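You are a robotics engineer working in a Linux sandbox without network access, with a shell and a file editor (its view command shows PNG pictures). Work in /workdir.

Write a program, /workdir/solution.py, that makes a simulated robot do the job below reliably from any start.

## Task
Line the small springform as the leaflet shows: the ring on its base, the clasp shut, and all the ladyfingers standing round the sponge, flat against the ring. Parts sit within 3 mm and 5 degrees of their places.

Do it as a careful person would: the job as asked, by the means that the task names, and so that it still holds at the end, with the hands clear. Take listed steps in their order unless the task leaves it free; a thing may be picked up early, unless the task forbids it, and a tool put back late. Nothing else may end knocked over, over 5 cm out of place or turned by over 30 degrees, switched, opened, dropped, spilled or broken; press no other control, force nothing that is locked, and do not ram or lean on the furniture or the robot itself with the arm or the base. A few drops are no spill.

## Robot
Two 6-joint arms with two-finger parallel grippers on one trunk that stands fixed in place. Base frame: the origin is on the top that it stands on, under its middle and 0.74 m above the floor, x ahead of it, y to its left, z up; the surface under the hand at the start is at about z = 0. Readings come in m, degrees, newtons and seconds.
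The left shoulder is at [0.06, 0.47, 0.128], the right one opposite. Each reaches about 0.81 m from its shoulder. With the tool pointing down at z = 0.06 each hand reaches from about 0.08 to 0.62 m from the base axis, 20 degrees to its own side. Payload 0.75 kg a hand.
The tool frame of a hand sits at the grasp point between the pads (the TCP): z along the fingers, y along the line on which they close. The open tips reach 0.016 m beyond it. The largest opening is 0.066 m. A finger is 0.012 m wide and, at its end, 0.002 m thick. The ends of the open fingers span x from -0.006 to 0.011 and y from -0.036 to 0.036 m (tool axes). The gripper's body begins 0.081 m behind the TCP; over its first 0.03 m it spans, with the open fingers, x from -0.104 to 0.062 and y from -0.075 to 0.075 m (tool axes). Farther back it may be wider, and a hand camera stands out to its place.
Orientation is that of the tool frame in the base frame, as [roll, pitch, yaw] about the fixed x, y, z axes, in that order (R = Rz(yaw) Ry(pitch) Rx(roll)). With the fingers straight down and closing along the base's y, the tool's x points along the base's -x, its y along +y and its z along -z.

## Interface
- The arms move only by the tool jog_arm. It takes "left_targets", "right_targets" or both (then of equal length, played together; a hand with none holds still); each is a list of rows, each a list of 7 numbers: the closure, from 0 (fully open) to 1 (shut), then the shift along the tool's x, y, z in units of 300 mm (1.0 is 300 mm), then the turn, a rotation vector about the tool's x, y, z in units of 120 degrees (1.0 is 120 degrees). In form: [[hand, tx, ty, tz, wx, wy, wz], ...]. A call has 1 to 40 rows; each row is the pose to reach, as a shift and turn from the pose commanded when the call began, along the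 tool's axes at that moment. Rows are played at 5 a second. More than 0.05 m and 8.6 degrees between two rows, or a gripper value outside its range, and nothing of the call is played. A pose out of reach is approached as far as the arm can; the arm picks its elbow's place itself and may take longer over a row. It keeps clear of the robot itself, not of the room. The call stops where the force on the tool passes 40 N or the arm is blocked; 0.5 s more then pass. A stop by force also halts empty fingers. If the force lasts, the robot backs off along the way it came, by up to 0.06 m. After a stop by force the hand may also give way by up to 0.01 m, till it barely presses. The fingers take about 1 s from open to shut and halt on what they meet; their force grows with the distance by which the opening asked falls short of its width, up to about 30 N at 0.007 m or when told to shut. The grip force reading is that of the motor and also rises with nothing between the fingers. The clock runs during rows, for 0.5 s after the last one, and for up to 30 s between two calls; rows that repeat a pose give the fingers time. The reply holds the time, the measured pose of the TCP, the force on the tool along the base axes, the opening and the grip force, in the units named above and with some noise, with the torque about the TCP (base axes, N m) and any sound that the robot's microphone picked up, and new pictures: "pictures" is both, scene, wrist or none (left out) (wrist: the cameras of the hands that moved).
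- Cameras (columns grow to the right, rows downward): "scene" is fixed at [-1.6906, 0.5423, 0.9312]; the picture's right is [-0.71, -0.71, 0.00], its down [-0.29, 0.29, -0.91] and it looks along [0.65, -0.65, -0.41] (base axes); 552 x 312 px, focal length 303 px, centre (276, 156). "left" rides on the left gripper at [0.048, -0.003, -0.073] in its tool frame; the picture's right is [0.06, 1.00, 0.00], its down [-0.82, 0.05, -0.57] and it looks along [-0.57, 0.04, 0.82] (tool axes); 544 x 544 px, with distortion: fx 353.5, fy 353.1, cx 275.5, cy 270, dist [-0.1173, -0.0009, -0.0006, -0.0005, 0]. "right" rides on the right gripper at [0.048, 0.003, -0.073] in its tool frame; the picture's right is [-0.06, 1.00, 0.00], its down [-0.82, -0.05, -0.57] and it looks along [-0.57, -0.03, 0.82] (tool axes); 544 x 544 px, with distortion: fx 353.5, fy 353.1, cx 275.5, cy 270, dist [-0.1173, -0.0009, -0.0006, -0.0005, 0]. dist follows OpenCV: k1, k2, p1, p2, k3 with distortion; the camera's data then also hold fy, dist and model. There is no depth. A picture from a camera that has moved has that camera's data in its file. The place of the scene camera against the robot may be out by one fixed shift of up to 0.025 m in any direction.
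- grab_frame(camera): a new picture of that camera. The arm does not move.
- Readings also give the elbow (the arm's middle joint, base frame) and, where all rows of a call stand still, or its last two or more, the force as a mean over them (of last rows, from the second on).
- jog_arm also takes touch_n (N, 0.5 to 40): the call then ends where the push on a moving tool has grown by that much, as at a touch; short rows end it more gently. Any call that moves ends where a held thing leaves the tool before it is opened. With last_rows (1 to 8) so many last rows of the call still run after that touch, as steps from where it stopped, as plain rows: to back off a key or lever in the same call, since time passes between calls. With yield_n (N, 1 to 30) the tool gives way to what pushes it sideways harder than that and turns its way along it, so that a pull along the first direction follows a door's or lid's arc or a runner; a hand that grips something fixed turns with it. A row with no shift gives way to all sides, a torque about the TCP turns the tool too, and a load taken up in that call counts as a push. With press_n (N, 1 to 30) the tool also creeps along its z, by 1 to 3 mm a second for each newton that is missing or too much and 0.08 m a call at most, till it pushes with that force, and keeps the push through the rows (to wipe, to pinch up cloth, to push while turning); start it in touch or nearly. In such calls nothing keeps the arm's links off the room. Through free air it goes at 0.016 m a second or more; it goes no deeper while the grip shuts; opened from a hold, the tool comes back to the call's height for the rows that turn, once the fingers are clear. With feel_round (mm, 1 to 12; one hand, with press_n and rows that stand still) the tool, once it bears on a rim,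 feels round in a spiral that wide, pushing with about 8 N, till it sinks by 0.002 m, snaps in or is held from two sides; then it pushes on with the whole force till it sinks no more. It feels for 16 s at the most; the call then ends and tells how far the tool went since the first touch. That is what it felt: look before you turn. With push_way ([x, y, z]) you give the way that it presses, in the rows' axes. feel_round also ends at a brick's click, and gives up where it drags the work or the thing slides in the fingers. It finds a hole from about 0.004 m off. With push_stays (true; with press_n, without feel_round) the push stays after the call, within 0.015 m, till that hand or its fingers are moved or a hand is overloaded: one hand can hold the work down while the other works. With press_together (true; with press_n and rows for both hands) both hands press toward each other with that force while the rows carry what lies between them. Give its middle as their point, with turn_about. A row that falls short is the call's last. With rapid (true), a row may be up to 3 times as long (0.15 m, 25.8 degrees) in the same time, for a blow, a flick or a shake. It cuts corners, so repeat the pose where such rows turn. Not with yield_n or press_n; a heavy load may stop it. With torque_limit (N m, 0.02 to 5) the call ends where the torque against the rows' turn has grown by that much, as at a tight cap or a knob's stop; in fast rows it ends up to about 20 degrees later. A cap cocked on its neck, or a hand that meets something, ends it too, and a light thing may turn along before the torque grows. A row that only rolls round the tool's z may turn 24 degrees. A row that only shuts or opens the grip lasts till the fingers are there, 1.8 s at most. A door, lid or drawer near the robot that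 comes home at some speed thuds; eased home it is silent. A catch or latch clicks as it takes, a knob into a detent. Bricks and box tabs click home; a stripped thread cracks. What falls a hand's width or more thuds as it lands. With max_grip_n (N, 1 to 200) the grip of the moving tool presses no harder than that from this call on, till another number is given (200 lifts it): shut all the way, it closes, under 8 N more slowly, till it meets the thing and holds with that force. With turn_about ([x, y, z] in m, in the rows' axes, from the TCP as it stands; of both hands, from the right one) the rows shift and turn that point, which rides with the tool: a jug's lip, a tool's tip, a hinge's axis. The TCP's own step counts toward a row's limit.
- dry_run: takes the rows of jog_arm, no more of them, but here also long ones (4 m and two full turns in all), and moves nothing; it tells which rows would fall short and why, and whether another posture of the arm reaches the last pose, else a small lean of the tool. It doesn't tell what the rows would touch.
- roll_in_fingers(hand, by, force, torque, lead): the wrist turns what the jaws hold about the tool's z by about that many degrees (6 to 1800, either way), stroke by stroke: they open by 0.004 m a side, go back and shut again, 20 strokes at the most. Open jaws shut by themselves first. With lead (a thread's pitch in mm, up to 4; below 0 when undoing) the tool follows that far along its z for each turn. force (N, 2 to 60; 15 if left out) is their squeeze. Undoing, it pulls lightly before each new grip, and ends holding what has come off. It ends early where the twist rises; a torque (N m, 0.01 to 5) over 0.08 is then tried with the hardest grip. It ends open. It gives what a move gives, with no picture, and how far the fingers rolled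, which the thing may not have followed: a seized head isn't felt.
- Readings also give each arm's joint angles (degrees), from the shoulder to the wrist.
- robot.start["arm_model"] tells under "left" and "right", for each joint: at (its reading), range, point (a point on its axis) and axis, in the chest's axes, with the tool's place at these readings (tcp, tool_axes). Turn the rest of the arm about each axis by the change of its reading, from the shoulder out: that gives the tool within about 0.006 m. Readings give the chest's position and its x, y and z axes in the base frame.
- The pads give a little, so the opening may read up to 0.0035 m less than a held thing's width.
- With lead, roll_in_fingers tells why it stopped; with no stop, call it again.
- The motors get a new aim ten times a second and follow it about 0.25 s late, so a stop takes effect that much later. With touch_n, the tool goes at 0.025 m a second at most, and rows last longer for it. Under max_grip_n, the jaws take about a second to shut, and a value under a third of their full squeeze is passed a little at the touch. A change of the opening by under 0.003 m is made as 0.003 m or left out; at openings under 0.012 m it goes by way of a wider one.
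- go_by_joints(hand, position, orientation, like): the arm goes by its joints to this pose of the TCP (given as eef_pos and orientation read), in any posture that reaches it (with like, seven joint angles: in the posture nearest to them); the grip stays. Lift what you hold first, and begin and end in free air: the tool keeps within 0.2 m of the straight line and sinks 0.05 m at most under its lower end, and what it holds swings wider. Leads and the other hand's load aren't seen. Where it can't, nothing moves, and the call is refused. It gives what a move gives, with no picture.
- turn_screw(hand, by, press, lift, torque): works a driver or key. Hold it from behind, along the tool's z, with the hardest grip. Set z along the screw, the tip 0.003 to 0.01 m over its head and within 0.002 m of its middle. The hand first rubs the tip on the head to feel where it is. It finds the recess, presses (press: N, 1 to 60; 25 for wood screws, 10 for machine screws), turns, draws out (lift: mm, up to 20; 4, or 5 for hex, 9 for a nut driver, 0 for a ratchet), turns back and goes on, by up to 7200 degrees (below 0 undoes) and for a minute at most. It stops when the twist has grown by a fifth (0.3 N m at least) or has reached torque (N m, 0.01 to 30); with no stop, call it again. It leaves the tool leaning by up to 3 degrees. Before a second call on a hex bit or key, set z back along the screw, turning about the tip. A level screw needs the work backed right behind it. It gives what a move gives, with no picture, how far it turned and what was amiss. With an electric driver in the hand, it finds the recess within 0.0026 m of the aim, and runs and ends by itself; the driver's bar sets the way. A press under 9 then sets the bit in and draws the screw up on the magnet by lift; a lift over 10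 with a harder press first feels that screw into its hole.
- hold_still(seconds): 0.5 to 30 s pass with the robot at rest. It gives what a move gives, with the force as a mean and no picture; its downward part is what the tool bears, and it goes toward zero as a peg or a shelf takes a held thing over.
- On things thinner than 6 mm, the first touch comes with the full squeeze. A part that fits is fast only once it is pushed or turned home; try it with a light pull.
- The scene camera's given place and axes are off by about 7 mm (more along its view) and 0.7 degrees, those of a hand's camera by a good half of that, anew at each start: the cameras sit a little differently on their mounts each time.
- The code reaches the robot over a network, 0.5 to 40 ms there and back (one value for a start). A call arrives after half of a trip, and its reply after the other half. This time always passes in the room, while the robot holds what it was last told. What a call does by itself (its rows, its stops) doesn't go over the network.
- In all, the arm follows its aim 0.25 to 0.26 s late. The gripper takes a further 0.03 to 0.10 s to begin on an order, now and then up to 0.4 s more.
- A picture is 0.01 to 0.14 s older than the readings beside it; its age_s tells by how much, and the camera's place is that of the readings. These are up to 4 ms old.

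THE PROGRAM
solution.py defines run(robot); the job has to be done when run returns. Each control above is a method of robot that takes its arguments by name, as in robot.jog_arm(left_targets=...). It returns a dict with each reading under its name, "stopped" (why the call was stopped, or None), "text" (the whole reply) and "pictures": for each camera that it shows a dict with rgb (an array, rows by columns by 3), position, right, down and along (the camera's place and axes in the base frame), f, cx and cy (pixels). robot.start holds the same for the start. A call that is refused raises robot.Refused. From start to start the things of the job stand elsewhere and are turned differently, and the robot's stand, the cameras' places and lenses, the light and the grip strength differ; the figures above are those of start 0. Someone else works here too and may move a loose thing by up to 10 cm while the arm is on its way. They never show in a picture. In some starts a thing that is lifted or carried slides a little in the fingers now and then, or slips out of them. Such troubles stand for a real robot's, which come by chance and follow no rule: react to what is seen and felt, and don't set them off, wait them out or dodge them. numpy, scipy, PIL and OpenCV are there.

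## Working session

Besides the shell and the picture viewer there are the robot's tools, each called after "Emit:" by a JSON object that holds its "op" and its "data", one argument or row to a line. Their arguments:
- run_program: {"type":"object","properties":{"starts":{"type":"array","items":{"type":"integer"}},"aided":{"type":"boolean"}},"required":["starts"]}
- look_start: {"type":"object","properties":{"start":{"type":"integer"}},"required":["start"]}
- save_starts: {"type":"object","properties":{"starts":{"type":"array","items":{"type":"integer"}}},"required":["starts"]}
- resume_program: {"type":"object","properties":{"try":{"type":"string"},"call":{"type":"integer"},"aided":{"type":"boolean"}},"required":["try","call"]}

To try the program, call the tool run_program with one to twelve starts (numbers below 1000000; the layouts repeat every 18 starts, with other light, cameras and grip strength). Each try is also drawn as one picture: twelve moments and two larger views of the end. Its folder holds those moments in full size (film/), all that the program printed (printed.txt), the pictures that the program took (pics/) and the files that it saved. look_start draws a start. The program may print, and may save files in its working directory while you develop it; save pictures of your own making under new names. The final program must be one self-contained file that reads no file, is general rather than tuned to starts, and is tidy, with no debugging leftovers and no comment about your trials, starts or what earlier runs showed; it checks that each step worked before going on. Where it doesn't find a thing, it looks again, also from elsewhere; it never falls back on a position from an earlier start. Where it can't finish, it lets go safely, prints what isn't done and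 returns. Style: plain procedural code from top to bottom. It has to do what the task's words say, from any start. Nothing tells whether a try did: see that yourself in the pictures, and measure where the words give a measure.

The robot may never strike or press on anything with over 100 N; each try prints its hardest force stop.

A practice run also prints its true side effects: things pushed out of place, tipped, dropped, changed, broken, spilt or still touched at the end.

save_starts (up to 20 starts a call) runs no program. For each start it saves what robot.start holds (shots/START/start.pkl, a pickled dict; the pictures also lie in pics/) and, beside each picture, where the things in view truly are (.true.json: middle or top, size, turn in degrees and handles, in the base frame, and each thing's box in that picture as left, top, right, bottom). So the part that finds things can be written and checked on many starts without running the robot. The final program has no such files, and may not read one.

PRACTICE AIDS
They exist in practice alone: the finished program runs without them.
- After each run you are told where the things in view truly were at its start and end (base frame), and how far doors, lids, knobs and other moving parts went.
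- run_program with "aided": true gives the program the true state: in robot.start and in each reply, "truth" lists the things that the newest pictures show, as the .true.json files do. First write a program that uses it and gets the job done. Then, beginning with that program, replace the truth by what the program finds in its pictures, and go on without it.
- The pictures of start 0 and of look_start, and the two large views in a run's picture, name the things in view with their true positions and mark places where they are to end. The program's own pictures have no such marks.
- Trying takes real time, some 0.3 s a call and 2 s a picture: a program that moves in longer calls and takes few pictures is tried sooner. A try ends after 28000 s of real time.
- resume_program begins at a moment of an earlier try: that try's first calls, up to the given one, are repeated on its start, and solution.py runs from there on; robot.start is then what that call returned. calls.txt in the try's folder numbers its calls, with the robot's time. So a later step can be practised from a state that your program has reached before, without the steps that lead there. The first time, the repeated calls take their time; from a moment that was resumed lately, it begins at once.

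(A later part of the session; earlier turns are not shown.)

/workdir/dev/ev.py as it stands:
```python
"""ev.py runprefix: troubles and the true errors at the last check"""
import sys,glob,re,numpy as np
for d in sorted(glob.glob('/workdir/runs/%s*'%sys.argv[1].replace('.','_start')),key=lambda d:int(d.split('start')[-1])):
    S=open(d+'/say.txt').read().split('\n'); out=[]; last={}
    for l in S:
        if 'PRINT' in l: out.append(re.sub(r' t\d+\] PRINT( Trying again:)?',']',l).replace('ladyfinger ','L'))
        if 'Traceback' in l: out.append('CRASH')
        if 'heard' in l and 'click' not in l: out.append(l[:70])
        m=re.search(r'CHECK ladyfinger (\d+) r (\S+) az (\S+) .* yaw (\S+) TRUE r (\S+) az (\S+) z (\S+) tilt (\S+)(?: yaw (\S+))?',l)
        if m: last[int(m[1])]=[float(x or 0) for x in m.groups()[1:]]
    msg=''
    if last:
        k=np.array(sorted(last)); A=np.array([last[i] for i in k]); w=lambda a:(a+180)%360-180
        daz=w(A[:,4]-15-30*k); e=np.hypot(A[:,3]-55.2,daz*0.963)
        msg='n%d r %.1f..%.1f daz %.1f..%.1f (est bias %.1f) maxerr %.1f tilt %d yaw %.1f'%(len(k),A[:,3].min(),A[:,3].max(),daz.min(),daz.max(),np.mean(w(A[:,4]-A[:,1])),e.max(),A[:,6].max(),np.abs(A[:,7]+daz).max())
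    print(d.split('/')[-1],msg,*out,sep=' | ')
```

```bash
cd /workdir/dev; wc -l *.py; python3 ev.py 028
```

```text
    37 ba1.py
    34 ba2.py
    42 ba3.py
    28 ba4.py
     7 cl.py
    13 crop.py
    49 dbg.py
    24 e1.py
    24 e2.py
    21 e3.py
    29 e4.py
     8 ed.py
    16 ev.py
    15 fitb.py
    96 fitc.py
    12 fitc2.py
    59 fitf.py
    29 fitk.py
    31 fitl.py
    18 fitr.py
    11 fitr2.py
    23 geo.py
     9 gr.py
     8 gr2.py
    52 har.py
     9 hist.py
    32 lib0.py
    58 lib1.py
    12 mk.py
    24 off.py
   315 p1_core.py
   428 p2_vision.py
   152 p3_find.py
   196 p4_pan.py
   183 p5_line.py
    16 plot.py
    11 re1.py
     9 show.py
    18 sl.py
    12 sm.py
     7 sv.py
    24 t1.py
    13 t10.py
     5 t2.py
    16 t3.py
    17 t4.py
     8 t5.py
    13 t6.py
    16 t7.py
    15 t8.py
    25 t9.py
    13 v1.py
    16 v2.py
    11 v3.py
    12 v4.py
    15 v5.py
    24 x1.py
    20 x2.py
    18 x3.py
    13 x4.py
    12 x5.py
    25 x6.py
     8 x7.py
    17 x8.py
    32 x9.py
  2565 total
028_start8 | n12 r 53.2..56.0 daz -0.3..3.0 (est bias 0.8) maxerr 3.0 tilt 0 yaw 4.0 | [c199 v67] L4 is not at its place | [c218 v71] L4 is not at its place | [c428 v149] L12 is not at its place
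028_start11 | n12 r 53.8..56.1 daz -1.3..1.9 (est bias 0.2) maxerr 1.9 tilt 0 yaw 2.0
028_start14 | n12 r 54.2..55.5 daz -2.6..2.0 (est bias -0.7) maxerr 2.5 tilt 0 yaw 2.0
028_start15 | n12 r 53.5..55.5 daz -0.9..1.9 (est bias 0.2) maxerr 2.2 tilt 0 yaw 1.0
028_start16 | n12 r 53.7..56.1 daz -1.6..1.1 (est bias -0.2) maxerr 1.8 tilt 0 yaw 3.0
028_start17 | n12 r 53.3..56.4 daz -0.6..2.0 (est bias 0.4) maxerr 2.4 tilt 0 yaw 2.0
028_start18 | n12 r 53.0..56.4 daz -0.2..2.3 (est bias 0.9) maxerr 2.3 tilt 0 yaw 3.0
028_start19 | n12 r 51.5..55.9 daz -1.8..1.7 (est bias 0.2) maxerr 3.8 tilt 4 yaw 2.0
```

```bash
cd /workdir/dev; cat p1_core.py
```

```text
"""Line a small springform: ring on the base, clasp shut, twelve ladyfingers round the sponge.

The left hand sets the ring on the base, shuts the clasp and brings the pan within reach of the
right hand, which stands the ladyfingers in it. The arms' readings are off by some degrees, so
every picture is matched against outlines of the parts, and one Kalman filter keeps track of the
arms' errors and of where the parts are.

Lengths are in mm, angles in radians, and poses are 4 x 4 matrices.
"""
import cv2
import numpy as np
from scipy.spatial.transform import Rotation

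DEG = np.pi / 180
HANDS = ("left", "right")
SIDE = {"left": -1, "right": 1}

# The arms
UPPER_ARM, ELBOW_OFFSET, FOREARM, HAND_LENGTH = 300.0, 59.5, 300.0, 199.8
MAX_STRETCH, SHOULDER_CLEARANCE = 598.0, 178.0
JOINT_LOW = np.array([-171, -100, 5, -171, -101, -171]) * DEG
JOINT_HIGH = np.array([171, 68, 174, 171, 123, 171]) * DEG
JOINT_FRICTION = np.array([0.24, 0.60, 0.40, 0.18, 0.15, 0.28]) * DEG
JOINT_SAG = np.array([0, 0.3, 0.7, 0, 0.1, 0]) * DEG
FULL_OPENING = 66.0
FINGERTIP, PAD_MIDDLE = 15.0, 4.0

# The parts
FLANGE_RADIUS, FLANGE_TOP, FLOOR_TOP = 70.0, 3.0, 9.0
SPONGE_RADIUS, SPONGE_TOP = 48.0, 30.0
RING_INSIDE, BEAD_RADIUS, BEAD, RING_HEIGHT = 61.3, 63.3, 1.3, 52.0
CLASP_PIVOT = (12.0, -67.6, 28.0)
BISCUIT_HALF = np.array([14.0, 5.0, 40.0])
RACK_HALF, RACK_FLOOR, SOCKET_TOP = np.array([110.0, 55.0]), 12.0, 30.0
SOCKETS = [(x, y) for y in (-28.0, 28.0) for x in (-90.0, -54.0, -18.0, 18.0, 54.0, 90.0)]
BISCUITS = ["ladyfinger %d" % (k + 1) for k in range(len(SOCKETS))]
THINGS = ["base", "ring", "lever", "rack", "left fingers", "right fingers"] + BISCUITS

# How the job is done
CRUISING_HEIGHT, CARRYING_HEIGHT = 135.0, 178.0
WALL_GRIP_HEIGHT, BISCUIT_GRIP_HEIGHT = 43.0, 36.0
SLOT_RADIUS = 55.0
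SLOTS = (45 + 30 * np.arange(12) + np.array([0.8, 0.5, 0.25, 0, 0, 0, 0, 0, -0.25, -0.5, -0.8, 0])) * DEG
PAN_REACH, POST_CLEARANCE = 470.0, 155.0
ANY_ANGLE, SHUT = np.arange(0, 91, 2), [0]
FROM_ABOVE, ASLANT = (18, 12, 6, 0, -6, -12, -20, -30, -40), (-15, -25, -5, -40)
SEARCH_PLACES = {"base": [(300, 70), (300, 270), (220, -20), (300, 450)],
                 "ring": [(310, 310), (300, 120), (320, 480), (200, 200)],
                 "rack": [(330, -240), (280, -80), (320, -420)]}

# An arm's errors: joint offsets, bending, its stand, the camera's mount and what is left over
OFFSETS, BENDING, STAND, MOUNT, SLACK = (slice(k, k + 6) for k in range(0, 30, 6))
SLACK_SIGMA = np.array([0.8] * 3 + [0.25 * DEG] * 3)
ARM_SIGMA = np.r_[np.array([1.5, 1.5, 1.5, 2.5, 2.5, 2.5]) * DEG, [0.7 * DEG] * 6,
                  [2.0] * 3, [0.3 * DEG] * 3, [5.0] * 3, [0.4 * DEG] * 3, SLACK_SIGMA]
INDEX = {"left": np.arange(30), "right": np.arange(30, 60)}
INDEX.update({name: 60 + 6 * k + np.arange(6) for k, name in enumerate(THINGS)})

# What the program knows while it runs
belief = np.zeros(60 + 6 * len(THINGS))
spread = np.zeros((len(belief), len(belief)))
parent, anchor, sounds = {}, {}, []
joints, width, squeeze, opening, aim, sag, mount, last_look, taken_at = ({} for _ in range(9))


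class Trouble(Exception):
    """A step did not work."""


# ---------------------------------------------------------------- poses and kinematics

def pose(shift=(0, 0, 0), turn=(0, 0, 0)):
    frame = np.eye(4)
    frame[:3, :3] = cv2.Rodrigues(np.array(turn, float))[0]
    frame[:3, 3] = shift
    return frame


def nudge(six):
    return pose(six[:3], six[3:])


def twist(frame):
    return np.r_[frame[:3, 3], Rotation.from_matrix(frame[:3, :3]).as_rotvec()]


def inverse(frame):
    return np.linalg.inv(frame)


def apply(frame, points):
    return np.asarray(points, float) @ frame[:3, :3].T + frame[:3, 3]


def unit(vectors):
    return vectors / np.maximum(np.linalg.norm(vectors, axis=-1, keepdims=True), 1e-9)


def wrap(angle):
    return (angle + np.pi) % (2 * np.pi) - np.pi


def bearing(vector):
    return np.arctan2(vector[1], vector[0])


def heading(frame):
    return bearing(frame[:2, 0])


def lean(frame):
    return np.arccos(np.clip(frame[2, 2], -1, 1))


def flat(x, y, z=0.0, yaw=0.0):
    return pose((x, y, z), (0, 0, yaw))


def raised(frame, height):
    return flat(0, 0, height) @ frame


def pointing_down(x, y, z, yaw, pitch=0.0):
    return flat(x, y, z, yaw) @ pose(turn=(0, np.pi + pitch, 0))


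def shoulder(hand):
    return np.array([60.0, -470.0 * SIDE[hand], 128.0])


def forward(hand, q):
    return (pose(shoulder(hand), (0, 0, q[0])) @ pose(turn=(0, q[1], 0))
            @ pose((ELBOW_OFFSET, 0, UPPER_ARM), (0, q[2], 0)) @ pose((0, 0, FOREARM), (0, 0, q[3]))
            @ pose(turn=(0, q[4], 0)) @ pose((0, 0, HAND_LENGTH), (0, 0, q[5])))


def wrist_of(hand, frame):
    return frame[:3, 3] - HAND_LENGTH * frame[:3, 2] - shoulder(hand)


def backward(hand, frame):
    wrist = wrist_of(hand, frame)
    upper, kink = np.hypot(ELBOW_OFFSET, UPPER_ARM), np.arctan2(ELBOW_OFFSET, UPPER_ARM)
    bend = np.arccos(np.clip((wrist @ wrist - upper ** 2 - FOREARM ** 2) / (2 * upper * FOREARM), -1, 1))
    swing = bearing(wrist)
    lift = (np.arctan2(np.hypot(*wrist[:2]), wrist[2]) - kink
            - np.arctan2(FOREARM * np.sin(bend), upper + FOREARM * np.cos(bend)))
    rest = pose(turn=(0, -lift - bend - kink, 0)) @ pose(turn=(0, 0, -swing)) @ frame
    return np.array([swing, lift, bend + kink, bearing(rest[:2, 2]), lean(rest),
                     np.arctan2(rest[2, 1], -rest[2, 0])])


def tool_pose(hand, q=None, state=belief):
    """Where the tool truly is at these joint readings."""
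    q = joints[hand] if q is None else q
    errors = state[INDEX[hand]]
    give, slope = errors[BENDING], np.sin(q[1] + q[2])
    bent = [0, give[0] * (np.sin(q[1] + 0.2) + slope - 1), give[1] * (slope - 1),
            give[2] * np.sin(q[3]) + 0.3 * give[3] * np.sin(q[5]),
            give[4] * np.sin(q[1] + q[2] + q[4]) + 0.3 * give[5] * np.cos(q[5]), 0]
    return nudge(errors[STAND]) @ forward(hand, q + errors[OFFSETS] + bent) @ nudge(errors[SLACK])


def camera_pose(hand, state=belief):
    return tool_pose(hand, state=state) @ mount[hand] @ nudge(state[INDEX[hand]][MOUNT])


def reading_for(hand, goal):
    """The tool pose that is read when the tool is truly at the goal."""
    reading = goal
    for _ in range(5):
        q = backward(hand, reading)
        reading = goal @ inverse(tool_pose(hand, q)) @ forward(hand, q)
    return reading


def in_reach(hand, goal, margin=0.0):
    reading = reading_for(hand, goal)
    q = backward(hand, reading)
    beside = reading[:3, 3] - shoulder(hand)
    return bool(np.linalg.norm(wrist_of(hand, reading)) < MAX_STRETCH - margin
                and (beside[2] > -10 or np.linalg.norm(beside[:2]) > SHOULDER_CLEARANCE + 2 * margin)
                and np.all(q > JOINT_LOW + margin * DEG / 2) and np.all(q < JOINT_HIGH - margin * DEG / 2))


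# ---------------------------------------------------------------- where things are

def place_of(name, state=belief):
    if name is None:
        return np.eye(4)
    if name in HANDS:
        return tool_pose(name, state=state)
    return place_of(parent[name], state) @ anchor[name] @ nudge(state[INDEX[name]])


def relative(name, other):
    return inverse(place_of(other)) @ place_of(name)


def loosen(name, mm, degrees, pivot=np.eye(4)):
    """Allow that a thing has moved by about this much along and about the axes of a pivot on it."""
    sigma = np.r_[np.broadcast_to(mm, 3), np.broadcast_to(degrees, 3) * DEG]
    axes = pivot[:3, :3]
    effect = np.block([[axes, np.cross(pivot[:3, 3], axes.T).T], [0 * axes, axes]]) * sigma
    spread[np.ix_(INDEX[name], INDEX[name])] += effect @ effect.T


def attach(name, holder, frame, mm, degrees):
    """From now on the thing is taken to ride on the holder (None: the table) at this pose."""
    parent[name], anchor[name] = holder, frame
    belief[INDEX[name]] = 0
    spread[INDEX[name], :] = 0
    spread[:, INDEX[name]] = 0
    loosen(name, mm, degrees)


def riders(name):
    """The thing and all that rides on it."""
    return [name] + [rider for other in parent if parent[other] == name for rider in riders(other)]


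def carriers(name):
    """The thing and all that it rides on."""
    return [name] + (carriers(parent[name]) if parent.get(name) else [])


def remember():
    return belief.copy(), spread.copy(), dict(parent), dict(anchor)


def recall(memory):
    belief[:], spread[:] = memory[:2]
    for table, kept in zip((parent, anchor), memory[2:]):
        table.clear()
        table.update(kept)


# ---------------------------------------------------------------- moving

def take_readings(reply):
    for hand in HANDS:
        turn = Rotation.from_euler("xyz", reply[hand + "_orientation"], degrees=True).as_rotvec()
        joints[hand] = backward(hand, pose(np.array(reply[hand + "_eef_pos"]) * 1000, turn))
        width[hand], squeeze[hand] = reply[hand + "_width"] * 1000, reply[hand + "_finger_force"]
    sounds.extend(line for line in reply["text"].splitlines() if line.startswith("heard"))


def play(robot, hand, path, **options):
    """Play commanded tool poses, five a second. A stop on the way raises Trouble."""
    while path:
        steps = []
        for frame in path[:40]:
            step = twist(inverse(aim[hand]) @ frame)
            if np.linalg.norm(step[3:]) > 160 * DEG:
                break
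            steps.append(step)
        closure = 1 - opening[hand] / FULL_OPENING
        rows = [np.r_[closure, step[:3] / 300, step[3:] / (120 * DEG)].tolist() for step in steps]
        reply = robot.jog_arm(**{hand + "_targets": rows}, **options)
        aim[hand], path = path[len(rows) - 1], path[len(rows):]
        take_readings(reply)
        if reply["stopped"] or "out of reach" in reply["text"]:
            aim[hand] = forward(hand, joints[hand] - sag[hand])
            raise Trouble("the %s arm was stopped: %s" % (hand, reply["stopped"] or "out of reach"))


def path_to(hand, command, stride):
    """Commanded poses on a straight line to these joint angles; the wrist turns as its joints allow."""
    begin, end = backward(hand, aim[hand]), forward(hand, command)[:3, 3]
    fine = [forward(hand, begin + part * (command - begin)) for part in np.linspace(0, 1, 9)]
    turn = 8 * max(np.linalg.norm(twist(inverse(a) @ b)[3:]) for a, b in zip(fine, fine[1:]))
    count = int(max(np.linalg.norm(end - aim[hand][:3, 3]) / stride, turn / (7.5 * DEG))) + 1
    path = []
    for part in np.arange(1, count + 1) / count:
        frame = forward(hand, begin + part * (command - begin))
        frame[:3, 3] = (1 - part) * aim[hand][:3, 3] + part * end
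        path.append(frame)
    return path


def joint_moves(hand, goal, tip):
    """Joint changes toward the goal. Joints that need to turn too little to come unstuck stay,
    and the others make up for them at the tip, a point in the tool's frame."""
    q = joints[hand]
    target = backward(hand, reading_for(hand, goal))
    if np.abs(target - q).max() > 10 * DEG:
        return target - q
    there = inverse(tool_pose(hand, target) @ pose(tip))
    effect = np.array([twist(there @ tool_pose(hand, target + step) @ pose(tip)) for step in np.eye(6) * 1e-5]).T
    effect *= np.array([1, 1, 1, 30, 30, 30])[:, None] / 1e-5
    moves, free = target - q, np.ones(6, bool)
    for least in ([0, 0, 0, 0.6, 0, 0.9], [0.025, 0.03, 0.03, 0, 0.03, 0]):
        free &= np.abs(moves) > np.array(least) * DEG
        moves = np.zeros(6)
        moves[free] = np.linalg.lstsq(effect[:, free], effect @ (target - q), rcond=None)[0]
    return moves


def move(robot, hand, goal, stride=25.0, tip=(0, 0, FINGERTIP), rest=1):
    """Go straight to a true tool pose, aiming past it by the joints' friction and sag."""
    if not in_reach(hand, goal):
        raise Trouble("the %s hand cannot reach %s" % (hand, np.round(goal[:3, 3])))
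    moves = joint_moves(hand, goal, tip)
    target = joints[hand] + moves
    command = np.where(moves != 0, target - sag[hand] + JOINT_FRICTION * np.sign(moves), backward(hand, aim[hand]))
    path = path_to(hand, command, stride)
    play(robot, hand, path + path[-1:] * rest)
    sag[hand] = sag[hand] + 0.6 * np.clip(joints[hand] - target, -DEG, DEG) * (moves != 0)


def grip(robot, hand, gap, force=200.0, rows=2):
    opening[hand] = gap
    play(robot, hand, [aim[hand]] * rows, max_grip_n=force)
```

```bash
cd /workdir/dev; cat p2_vision.py
```

```text
# ---------------------------------------------------------------- outlines of the parts
# An outline is a list of (points, tangents, colour) in the part's own frame, seen from the eye.
# It runs anticlockwise round the part; colour weighs red, green and blue so that their sum rises
# on the way out of the part. ANY accepts every change.

WARMER, COOLER, LESS_BLUE = (1, 0, -1), (-1, 0, 1), (0.65, 0, -1)
DARKER, LIGHTER, ANY = (-1, 0, 0.3), (0.5, 0.5, 0), (0, 0, 0)


def circle(radius, z, count):
    angle = np.arange(count) * 2 * np.pi / count
    return (np.c_[radius * np.cos(angle), radius * np.sin(angle), np.full(count, float(z))],
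            np.c_[-np.sin(angle), np.cos(angle), np.zeros(count)])


def arc(eye, radius, z, colour, facing=(-9, 9), rounding=0.0):
    """The part of a round edge over which the eye leans outward by a slope within facing."""
    points, tangents = circle(radius, z, 150 if eye[2] > 140 else 300)
    slope = (points[:, :2] @ eye[:2] / radius - radius) / max(eye[2] - z, 1)
    keep = (slope > facing[0]) & (slope <= facing[1])
    points = points + rounding * unit(np.cross(tangents, eye - points))
    return points[keep], tangents[keep], colour


def line(begin, end, count, colour, inset=0.05):
    begin, end = np.array(begin, float), np.array(end, float)
    part = np.linspace(inset, 1 - inset, count)[:, None]
    return begin + part * (end - begin), np.tile(unit(end - begin), (count, 1)), colour


def base_outline(eye):
    edges = [arc(eye, FLANGE_RADIUS, FLANGE_TOP - 0.3, WARMER, (-9, 0)), arc(eye, FLANGE_RADIUS, 1.4, WARMER, (0, 9)),
             arc(eye, SPONGE_RADIUS - 6.2, SPONGE_TOP - 4.6, COOLER, (-9, -0.05), 6.5)]
    if not parent.get("ring"):
        edges.append(arc(eye, SPONGE_RADIUS, FLOOR_TOP + 1.5, COOLER, (0.05, 9)))
    return edges


def ring_outline(eye):
    top = RING_HEIGHT - 1.2
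    edges = [arc(eye, BEAD_RADIUS, top, WARMER, (-9, -0.15), BEAD), arc(eye, BEAD_RADIUS, top, ANY, (-0.15, 0.08), BEAD),
             arc(eye, BEAD_RADIUS, top, ANY, (-0.1, 9), -BEAD)]
    if parent.get("ring") != "base":
        edges += [arc(eye, RING_INSIDE, 0, DARKER, (-9, -0.19)), arc(eye, RING_INSIDE + 1.7, 0.5, LIGHTER, (0.2, 9))]
    return edges


def lever_outline():
    bar = [((10, 0.1), (41, 0.1), 8), ((39, 2.7), (6, 2.7), 10)]
    tab = [((42, 1.3), (48.7, 1.3), 3), ((48.7, 1.3), (48.7, 5.3), 5), ((48.7, 5.3), (41, 5.3), 4), ((41, 5.3), (41, 3.3), 2)]
    return [line((*begin, z), (*end, z), count, LESS_BLUE, 0.15 if count > 5 else 0.3)
            for sides, z in ((bar, 9), (tab, 8.3)) for begin, end, count in sides]


def rack_outline(eye):
    corners = np.array([(1, -1), (1, 1), (-1, 1), (-1, -1), (1, -1)]) * RACK_HALF
    edges = []
    for begin, end in zip(corners, corners[1:]):
        along = end - begin
        slope = unit(np.array([along[1], -along[0]])) @ (eye[:2] - begin) / eye[2]
        z = 0 if slope > 0 else RACK_FLOOR
        points, tangents, colour = line((*begin, z), (*end, z), int(np.linalg.norm(along) / 4), WARMER, 0.02)
        above = points[:, :2] + (eye - points)[:, :2] * (SOCKET_TOP - z) / (eye[2] - z)
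        keep = ~np.all(np.abs(above[:, None] - SOCKETS) < (14, 19.5), axis=2).any(axis=1)
        edges.append((points[keep], tangents[keep], colour))
    return edges


def sockets_outline():
    corners = np.array([(7, -16), (7, 16), (-7, 16), (-7, -16), (7, -16)])
    return [line((*begin, SOCKET_TOP), (*end, SOCKET_TOP), 2, ANY, 0.3)
            for socket in SOCKETS for begin, end in zip(corners + socket, corners[1:] + socket)]


def biscuit_mesh():
    cap, angle = np.meshgrid(np.linspace(0, np.pi / 2, 8), (np.arange(40) + 0.5) * np.pi / 20)
    across = [np.sign(part) * np.abs(part) ** 0.855 for part in (np.cos(angle), np.sin(angle))]
    end = np.stack([(9.9 + 4.1 * np.cos(cap)) * across[0], (3.4 + 1.68 * np.cos(cap)) * across[1],
                    28.2 + 11.8 * np.sin(cap)], -1).reshape(-1, 3)
    return np.vstack([end, end * (1, 1, -1)])


BISCUIT_MESH = biscuit_mesh()


def biscuit_outline(name, eye):
    toward = unit(eye)
    right = unit(np.cross((0.3, 0.9, 0.1), toward))
    rays = BISCUIT_MESH - eye
    seen = np.c_[rays @ right, rays @ np.cross(toward, right)] / -(rays @ toward)[:, None]
    hull = cv2.convexHull((seen * 1000).astype(np.float32), returnPoints=False)[:, 0]
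    hull = np.r_[hull, hull[0]]
    run = np.r_[0, np.cumsum(np.linalg.norm(np.diff(seen[hull], axis=0), axis=1))]
    count = int(np.clip(run[-1] * 110, 40, 120))
    where = np.interp((np.arange(count) + 0.5) / count * run[-1], run, np.arange(len(hull)))
    begin, end = BISCUIT_MESH[hull[where.astype(int)]], BISCUIT_MESH[hull[where.astype(int) + 1]]
    points = begin + (where % 1)[:, None] * (end - begin)
    points[:, :2] *= 1 - 0.057 * np.maximum(0, 1 - (points[:, 2:] / 30) ** 2)
    keep = points[:, 2] > (-18 if parent[name] == "rack" else -50)
    return [(points[keep], unit(end - begin)[keep], ANY)]


def finger_corners(hand, side):
    """Along a finger's outline: up its ridge, the ridge's end, both ends of the tip, up its far edge."""
    corners = np.array([(13.7, 13.1, -9.8), (9.05, 1.2, 15.2), (9.05, 0, 15.2), (-1.05, 0, 15.2), (-15.4, 3.9, -24.8)])
    return (corners + (0, width[hand] / 2, 0)) * (1, side, 1)


def fingers_outline(hand):
    edges = []
    for side in (1, -1):
        corners = finger_corners(hand, side)
        edges += [line(*corners[[k, k + 1][::side]], 14, LIGHTER, 0.12) for k in (0, 2, 3)]
    return edges


def outline(name, eye):
    if name in BISCUITS:
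        return biscuit_outline(name, eye)
    if name.endswith("fingers"):
        return fingers_outline(parent[name])
    if name == "lever":
        return lever_outline()
    if name == "rack":
        return rack_outline(eye) + sockets_outline()
    return base_outline(eye) if name == "base" else ring_outline(eye)


def solids(name):
    """Upright oval tubes that block the view: half axes, bottom, top and the share that is hollow."""
    if name in BISCUITS:
        return [(15.5, 6.3, -40, 41, 0)]
    if name == "ring":
        return [(65.5, 65.5, 0, RING_HEIGHT + 0.5, 0.92)]
    if name == "base":
        return [(49, 49, 0, SPONGE_TOP, 0)]
    return []


def own_solids(name):
    return {"ring": [(62.6, 62.6, 1, RING_HEIGHT - 4, 0.99)], "base": [(47.3, 47.3, 0, 24, 0), (60, 60, 0, 9, 0)]}.get(name, [])


def blocked(eye, points, solid):
    half_x, half_y, bottom, top, hollow = solid
    rise = eye[2] - points[:, 2] + 1e-6
    ends = np.clip(np.sort([(bottom - points[:, 2]) / rise, (top - points[:, 2]) / rise], axis=0), 0, 1)
    start, ray = points[:, :2] / (half_x, half_y), (eye - points)[:, :2] / (half_x, half_y)
    nearest = np.clip(-np.sum(start * ray, 1) / (np.sum(ray * ray, 1) + 1e-9), *ends)
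    least, first, last = (np.linalg.norm(start + part[:, None] * ray, axis=1) for part in (nearest, *ends))
    return (ends[1] > ends[0]) & (least < 1) & (np.maximum(first, last) > hollow)


# ---------------------------------------------------------------- pictures

def picture_pose(picture):
    turn = Rotation.from_matrix(np.c_[picture["right"], picture["down"], picture["along"]])
    return pose(np.array(picture["position"]) * 1000, turn.as_rotvec())


def project(view, points):
    """The pixels of points that are given in the camera's axes."""
    x, y = np.moveaxis(points[..., :2] / np.maximum(points[..., 2:], 1), -1, 0).clip(-3, 3)
    k1, k2, p1, p2, k3 = view["dist"]
    square = np.minimum(x * x + y * y, 2.2)
    scale = 1 + square * (k1 + square * (k2 + square * k3))
    return np.stack([view["cx"] + view["f"] * (x * scale + 2 * p1 * x * y + p2 * (square + 2 * x * x)),
                     view["cy"] + view["fy"] * (y * scale + 2 * p2 * x * y + p1 * (square + 2 * y * y))], -1)


def sample(image, pixels):
    grid = pixels.reshape(len(pixels), -1, 2).astype(np.float32)
    return cv2.remap(image, grid, None, cv2.INTER_LINEAR).reshape(pixels.shape[:-1] + image.shape[2:])


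def in_camera(view, name, state=belief):
    return inverse(camera_pose(view["hand"], state)) @ place_of(name, state)


def clear_part(view, fingers=True):
    """A mask of the picture without its border and the fingers."""
    mask = np.zeros(view["rgb"].shape[:2], np.uint8)
    mask[4:-4, 4:-4] = 1
    for side in (1, -1) if fingers else ():
        corners = finger_corners(view["hand"], side)
        back = np.linspace(0, 1, 8)[:, None]
        edge = np.vstack([corners[1] + 2.7 * back[::-1] * (corners[0] - corners[1]), corners[2],
                          corners[3] + 1.9 * back * (corners[4] - corners[3]), (-25, 90 * side, -60)])
        polygon = [project(view, apply(in_camera(view, view["hand"]), edge)).astype(np.int32)]
        cv2.fillPoly(mask, polygon, 0)
        cv2.polylines(mask, polygon, True, 0, 9)
    return mask


def view_of(picture, hand):
    """Make a picture ready for matching. The further the arm has moved, the less its slack is known."""
    joints[hand] = backward(hand, picture_pose(picture) @ inverse(mount[hand]))
    kept = np.exp(-np.linalg.norm(joints[hand] - last_look[hand]) / (40 * DEG) - 0.02)
    slack = INDEX[hand][SLACK]
    belief[slack] *= kept
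    spread[slack, :] *= kept
    spread[:, slack] *= kept
    spread[slack, slack] += (1 - kept ** 2) * SLACK_SIGMA ** 2
    last_look[hand] = joints[hand]
    view = dict(picture, hand=hand, image=picture["rgb"].astype(np.float32))
    warmth = cv2.blur(view["image"] @ np.float32(WARMER), (5, 1))
    view["grain"] = 0.74 * np.median(np.abs(warmth[2:] - warmth[:-2])) + 0.05
    view["clear"] = clear_part(view)
    return view


def look(robot, hand):
    return view_of(robot.grab_frame(camera=hand)["pictures"][hand], hand)


def visible_outline(view, name):
    """The points, tangents and colours of a thing's outline that nothing hides."""
    frame, place = in_camera(view, name), place_of(name)
    eye = inverse(frame)[:3, 3]
    edges = outline(name, eye)
    points, tangents = (np.vstack([edge[k] for edge in edges]) for k in (0, 1))
    colours = np.vstack([np.tile(edge[2], (len(edge[0]), 1)) for edge in edges])
    pixels = project(view, apply(frame, points))
    if name.endswith("fingers"):
        keep = sample(clear_part(view, fingers=False), pixels) > 0
    else:
        keep = (sample(view["clear"], pixels) > 0) & (apply(frame, points)[:, 2] > 20)
        for other in parent:
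            into = inverse(place_of(other)) @ place
            for solid in own_solids(name) if other == name else solids(other):
                keep &= ~blocked(apply(into, eye), apply(into, points), solid)
    return points[keep], tangents[keep], colours[keep]


def visible_edges(view, name):
    """A thing's outline in the picture: pixels, outward normals, colours, pixels per mm, and how
    far each point moves along its normal when the thing shifts and turns."""
    pieces = [visible_outline(view, name)]
    for rider in riders(name)[1:] if name == "rack" else ():
        into = relative(rider, name)
        points, tangents, colours = (part[::2] for part in visible_outline(view, rider))
        pieces.append((apply(into, points), tangents @ into[:3, :3].T, colours))
    points, tangents, colours = (np.vstack(part) for part in zip(*pieces))
    frame = in_camera(view, name)
    pixels = project(view, apply(frame, points))
    shifts = np.stack([project(view, apply(frame, points + step)) - pixels for step in np.eye(3) * 0.01], 1) / 0.01
    along = unit(np.einsum("nk,nkp->np", tangents, shifts))
    normals = np.c_[-along[:, 1], along[:, 0]]
    slopes = np.einsum("nkp,np->nk", shifts, normals)
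    return pixels, normals, colours, np.linalg.norm(slopes, axis=1), np.c_[slopes, np.cross(points, slopes)]


def contrast(change):
    return np.hypot(0.65 * change.mean(-1), change @ WARMER)


def edge_profiles(view, pixels, normals, colours, reach):
    """Offsets along the normals, and how sharply the colour changes at each; over 1 is an edge."""
    offsets = np.arange(-reach - 1, reach + 1.1, 0.5)
    across = pixels[:, None] + offsets[:, None] * normals[:, None]
    along = (normals[:, ::-1] * (1, -1))[:, None]
    shades = np.mean([sample(view["image"], (across + step * along).clip(0, len(view["image"]) - 1))
                      for step in (-2.4, -1.2, 0, 1.2, 2.4)], 0)
    change = (shades[:, 4:] - shades[:, :-4]) / 2
    strength = np.where(colours.any(1)[:, None], np.einsum("nsc,nc->ns", change, colours).clip(0), contrast(change))
    return offsets[2:-2], strength / (2.0 * view["grain"] + 0.008 * shades[:, 2:-2].mean(2))


def nearest_edges(view, pixels, normals, colours, reach):
    """How far off each point's edge lies, and whether it has one."""
    offsets, strength = edge_profiles(view, pixels, normals, colours, reach + 0.5)
    before, middle, after = strength[:, :-2], strength[:, 1:-1], strength[:, 2:]
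    peaks = (middle >= before) & (middle > after) & (middle > 1)
    best = np.arange(len(pixels)), np.argmax(peaks * middle * np.exp(-(offsets[1:-1] / reach) ** 2), 1)
    fraction = (before - after)[best] / np.minimum((before - 2 * middle + after)[best], -1e-6)
    return offsets[1:-1][best[1]] + 0.25 * fraction.clip(-1, 1), peaks[best]


def best_guess(view, edges, doubt):
    """Of many poses within the doubt, the one whose outline lies on the most edges."""
    pixels, normals, colours, _, slopes = edges
    sigma = np.sqrt(np.einsum("ni,ij,nj->n", slopes, doubt, slopes).max())
    if sigma < 2:
        return np.zeros(6)
    reach = int(min(3 * sigma + 2, 70))
    offsets, strength = edge_profiles(view, pixels, normals, colours, reach)
    root, dice, best = np.linalg.cholesky(doubt + 1e-12 * np.eye(6)), np.random.default_rng(0), np.zeros((1, 6))
    for scatter in (1.2, 0.5, 0.25, 0.12):
        blur = max(1.0, 0.4 * sigma * scatter)
        merit = cv2.GaussianBlur(strength ** 2 / (strength ** 2 + 4), (int(blur * 3) * 2 + 1, 1), blur)
        tries = np.resize(best, (1500, 6)) + scatter * dice.standard_normal((1500, 6))
        where = np.rint(2 * (tries @ root.T @ slopes.T + reach)).astype(int).clip(0, len(offsets) - 1)
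        score = merit[np.arange(len(pixels)), where].mean(1) * np.exp(-0.01 * np.sum(tries ** 2, 1))
        best = tries[np.argsort(-score)[:20]]
    return root @ best[0]


def fit(view, name, share=0.6, least=12, within=40.0):
    """Match a thing's outline to the picture, seeking it within about so many mm. If that share of
    the outline lies on edges, update the belief and return the share, else return 0."""
    edges = visible_edges(view, name)
    if len(edges[0]) < least:
        return 0
    before, back = belief.copy(), inverse(in_camera(view, name))
    effect = np.zeros((6, len(belief)))
    for part in {view["hand"], *carriers(name)}:
        for k in INDEX[part]:
            change = back @ in_camera(view, name, belief + 1e-5 * (np.arange(len(belief)) == k))
            effect[:, k] = change[[0, 1, 2, 2, 0, 1], [3, 3, 3, 1, 2, 0]] / 1e-5
    gain = spread @ effect.T
    doubt = effect @ gain + 1e-12 * np.eye(6)
    nearby = inverse(inverse(doubt) + np.diag([1, 1, 0, 0, 0, 100 ** 2]) / within ** 2)
    pull = np.linalg.solve(doubt, best_guess(view, edges, (nearby + nearby.T) / 2))
    for reach in (5, 3, 2, 2):
        belief[:] = before + gain @ pull
        pixels, normals, colours, scale, slopes = visible_edges(view, name)
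        if len(pixels) < least:
            belief[:] = before
            return 0
        offsets, found = nearest_edges(view, pixels, normals, colours, reach + int(np.median(scale) / 2))
        offsets += slopes @ doubt @ pull
        noise = np.hypot(0.6, 0.3 * scale)
        for tolerance in (reach, reach / 2, reach / 3):
            miss = (offsets - slopes @ doubt @ pull) / noise
            weights = found / noise ** 2 / (1 + (miss / tolerance) ** 2) / max(1, found.sum() / 100)
            information = slopes.T * weights @ slopes
            blend = inverse(np.eye(6) + information @ doubt)
            pull = blend @ (slopes.T * weights) @ offsets
    on_edges = np.mean(found & (np.abs(miss) < 1.3))
    if on_edges < share or pull @ doubt @ pull > 60:
        belief[:] = before
        return 0
    belief[:] = before + gain @ pull
    spread[:] -= gain @ blend @ information @ gain.T
    spread[:] = (spread + spread.T) / 2
    return on_edges


def search(view, name, middle, span):
    """The likeliest poses of a thing that stands on the table within span of the middle."""
    ticks = np.arange(-span - 130, span + 131, 2.0)
    x, y = np.meshgrid(middle[0] + ticks, middle[1] + ticks)
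    yaws = np.arange(-177, 0, 3) * DEG if name == "rack" else [heading(place_of(name)) if name in parent else -np.pi / 2]
    eye = np.array([0, 0, 300.0])
    edges = outline(name, eye) + (ring_outline(eye) if parent.get("ring") == name else [])
    edges = [edge for edge in edges if len(edge[0]) and any(edge[2])]
    scores = np.zeros((len(yaws),) + x.shape, np.float32)
    for points, tangents, colour in edges:
        pixels = project(view, apply(in_camera(view, None), np.dstack([x, y, 0 * x + points[:, 2].mean()])))
        shade = cv2.GaussianBlur(sample(view["image"] @ np.float32(colour), pixels), (0, 0), 1)
        rise = np.dstack(np.gradient(shade)[::-1]) * cv2.erode(sample(view["clear"], pixels), np.ones((5, 5)))[..., None]
        rise /= np.linalg.norm(rise, axis=2, keepdims=True) + 4
        for score, yaw in zip(scores, yaws):
            kernel = np.zeros((131, 131, 2), np.float32)
            cells = np.rint(apply(flat(0, 0, 0, yaw), points) / 2).astype(int) + 65
            np.add.at(kernel, (cells[:, 1], cells[:, 0]), apply(flat(0, 0, 0, yaw - np.pi / 2), tangents)[:, :2])
            score += sum(cv2.filter2D(rise[..., k], -1, kernel[..., k]) for k in (0, 1))
    scores *= (np.hypot(x - middle[0], y - middle[1]) < span) / sum(len(edge[0]) for edge in edges)
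    poses = []
    while scores.max() > 0.08 and len(poses) < 3:
        k, row, column = np.unravel_index(scores.argmax(), scores.shape)
        poses.append(flat(x[row, column], y[row, column], 0, yaws[k]))
        scores *= np.hypot(x - x[row, column], y - y[row, column]) > 15
    return poses


def socket_pose(name):
    return flat(*SOCKETS[BISCUITS.index(name)], RACK_FLOOR + BISCUIT_HALF[2], np.pi / 2)


def lever_pose(angle):
    """The lever on the ring when it stands open by this angle."""
    return flat(*CLASP_PIVOT, np.pi + angle)


def best_of(view, name, guesses, **demands):
    """Try several guesses (holder, pose, mm, degrees) at where a thing is, and keep the one that fits best."""
    memory = best = remember()
    best_share = 0
    for guess in guesses:
        attach(name, *guess)
        for biscuit in BISCUITS if name == "rack" and BISCUITS[0] not in parent else ():
            attach(biscuit, "rack", socket_pose(biscuit), (0.5, 0.5, 0.2), 0.5)
        share = fit(view, name, **demands)
        if share > best_share + 0.04:
            best, best_share = remember(), share
        recall(memory)
        if best_share > 0.93:
            break
    recall(best)
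    return best_share


def find_in(view, name, middle, span):
    """Find the base, the ring or the rack anew in this picture."""
    guesses = [(None, frame, (40, 40, 0.2), (0.05, 0.05, 10)) for frame in search(view, name, middle, span)]
    return best_of(view, name, guesses, least=60, within=3)


def find_lever(view, angles):
    """Find the lever, open by one of these angles, anywhere round the ring."""
    edges = lever_outline()
    points, tangents = (np.vstack([edge[k] for edge in edges]) for k in (0, 1))
    outward = 0.9 * np.cross(tangents, (0, 0, 1))
    yaws = np.arange(-180, 180, 0.5) * DEG
    turns = np.array([flat(0, 0, 0, yaw)[:3, :3].T for yaw in yaws])
    frame, shade, scores = in_camera(view, "ring"), view["image"] @ np.float32(LESS_BLUE), []
    for angle in angles:
        outside, inside = (apply(lever_pose(angle * DEG), points + side * outward) @ turns for side in (1, -1))
        hidden = blocked(inverse(frame)[:3, 3], outside.reshape(-1, 3), solids("ring")[0]).reshape(len(yaws), -1)
        outside, inside = project(view, apply(frame, outside)), project(view, apply(frame, inside))
        rise = (sample(shade, outside) - sample(shade, inside)) * sample(view["clear"], inside) * ~hidden
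        scores.append(np.sum(rise / (np.abs(rise) + 12), 1))
    row, column = np.unravel_index(np.argmax(scores), np.shape(scores))
    memory = remember()
    attach("ring", parent["ring"], relative("ring", parent["ring"]) @ flat(0, 0, 0, yaws[column]),
           (1, 1, 0.1) if parent["ring"] else (20, 20, 0.2), (0.05, 0.05, 2))
    attach("lever", "ring", lever_pose(angles[row] * DEG), 0.1, (0.1, 0.1, 2 if len(angles) > 1 else 0.3))
    if fit(view, "ring", share=0.5, within=0.2) and fit(view, "lever", share=0.75, least=18, within=0.2):
        return True
    recall(memory)
    return False


def clasp_angle():
    return wrap(heading(relative("lever", "ring")) - np.pi)
```

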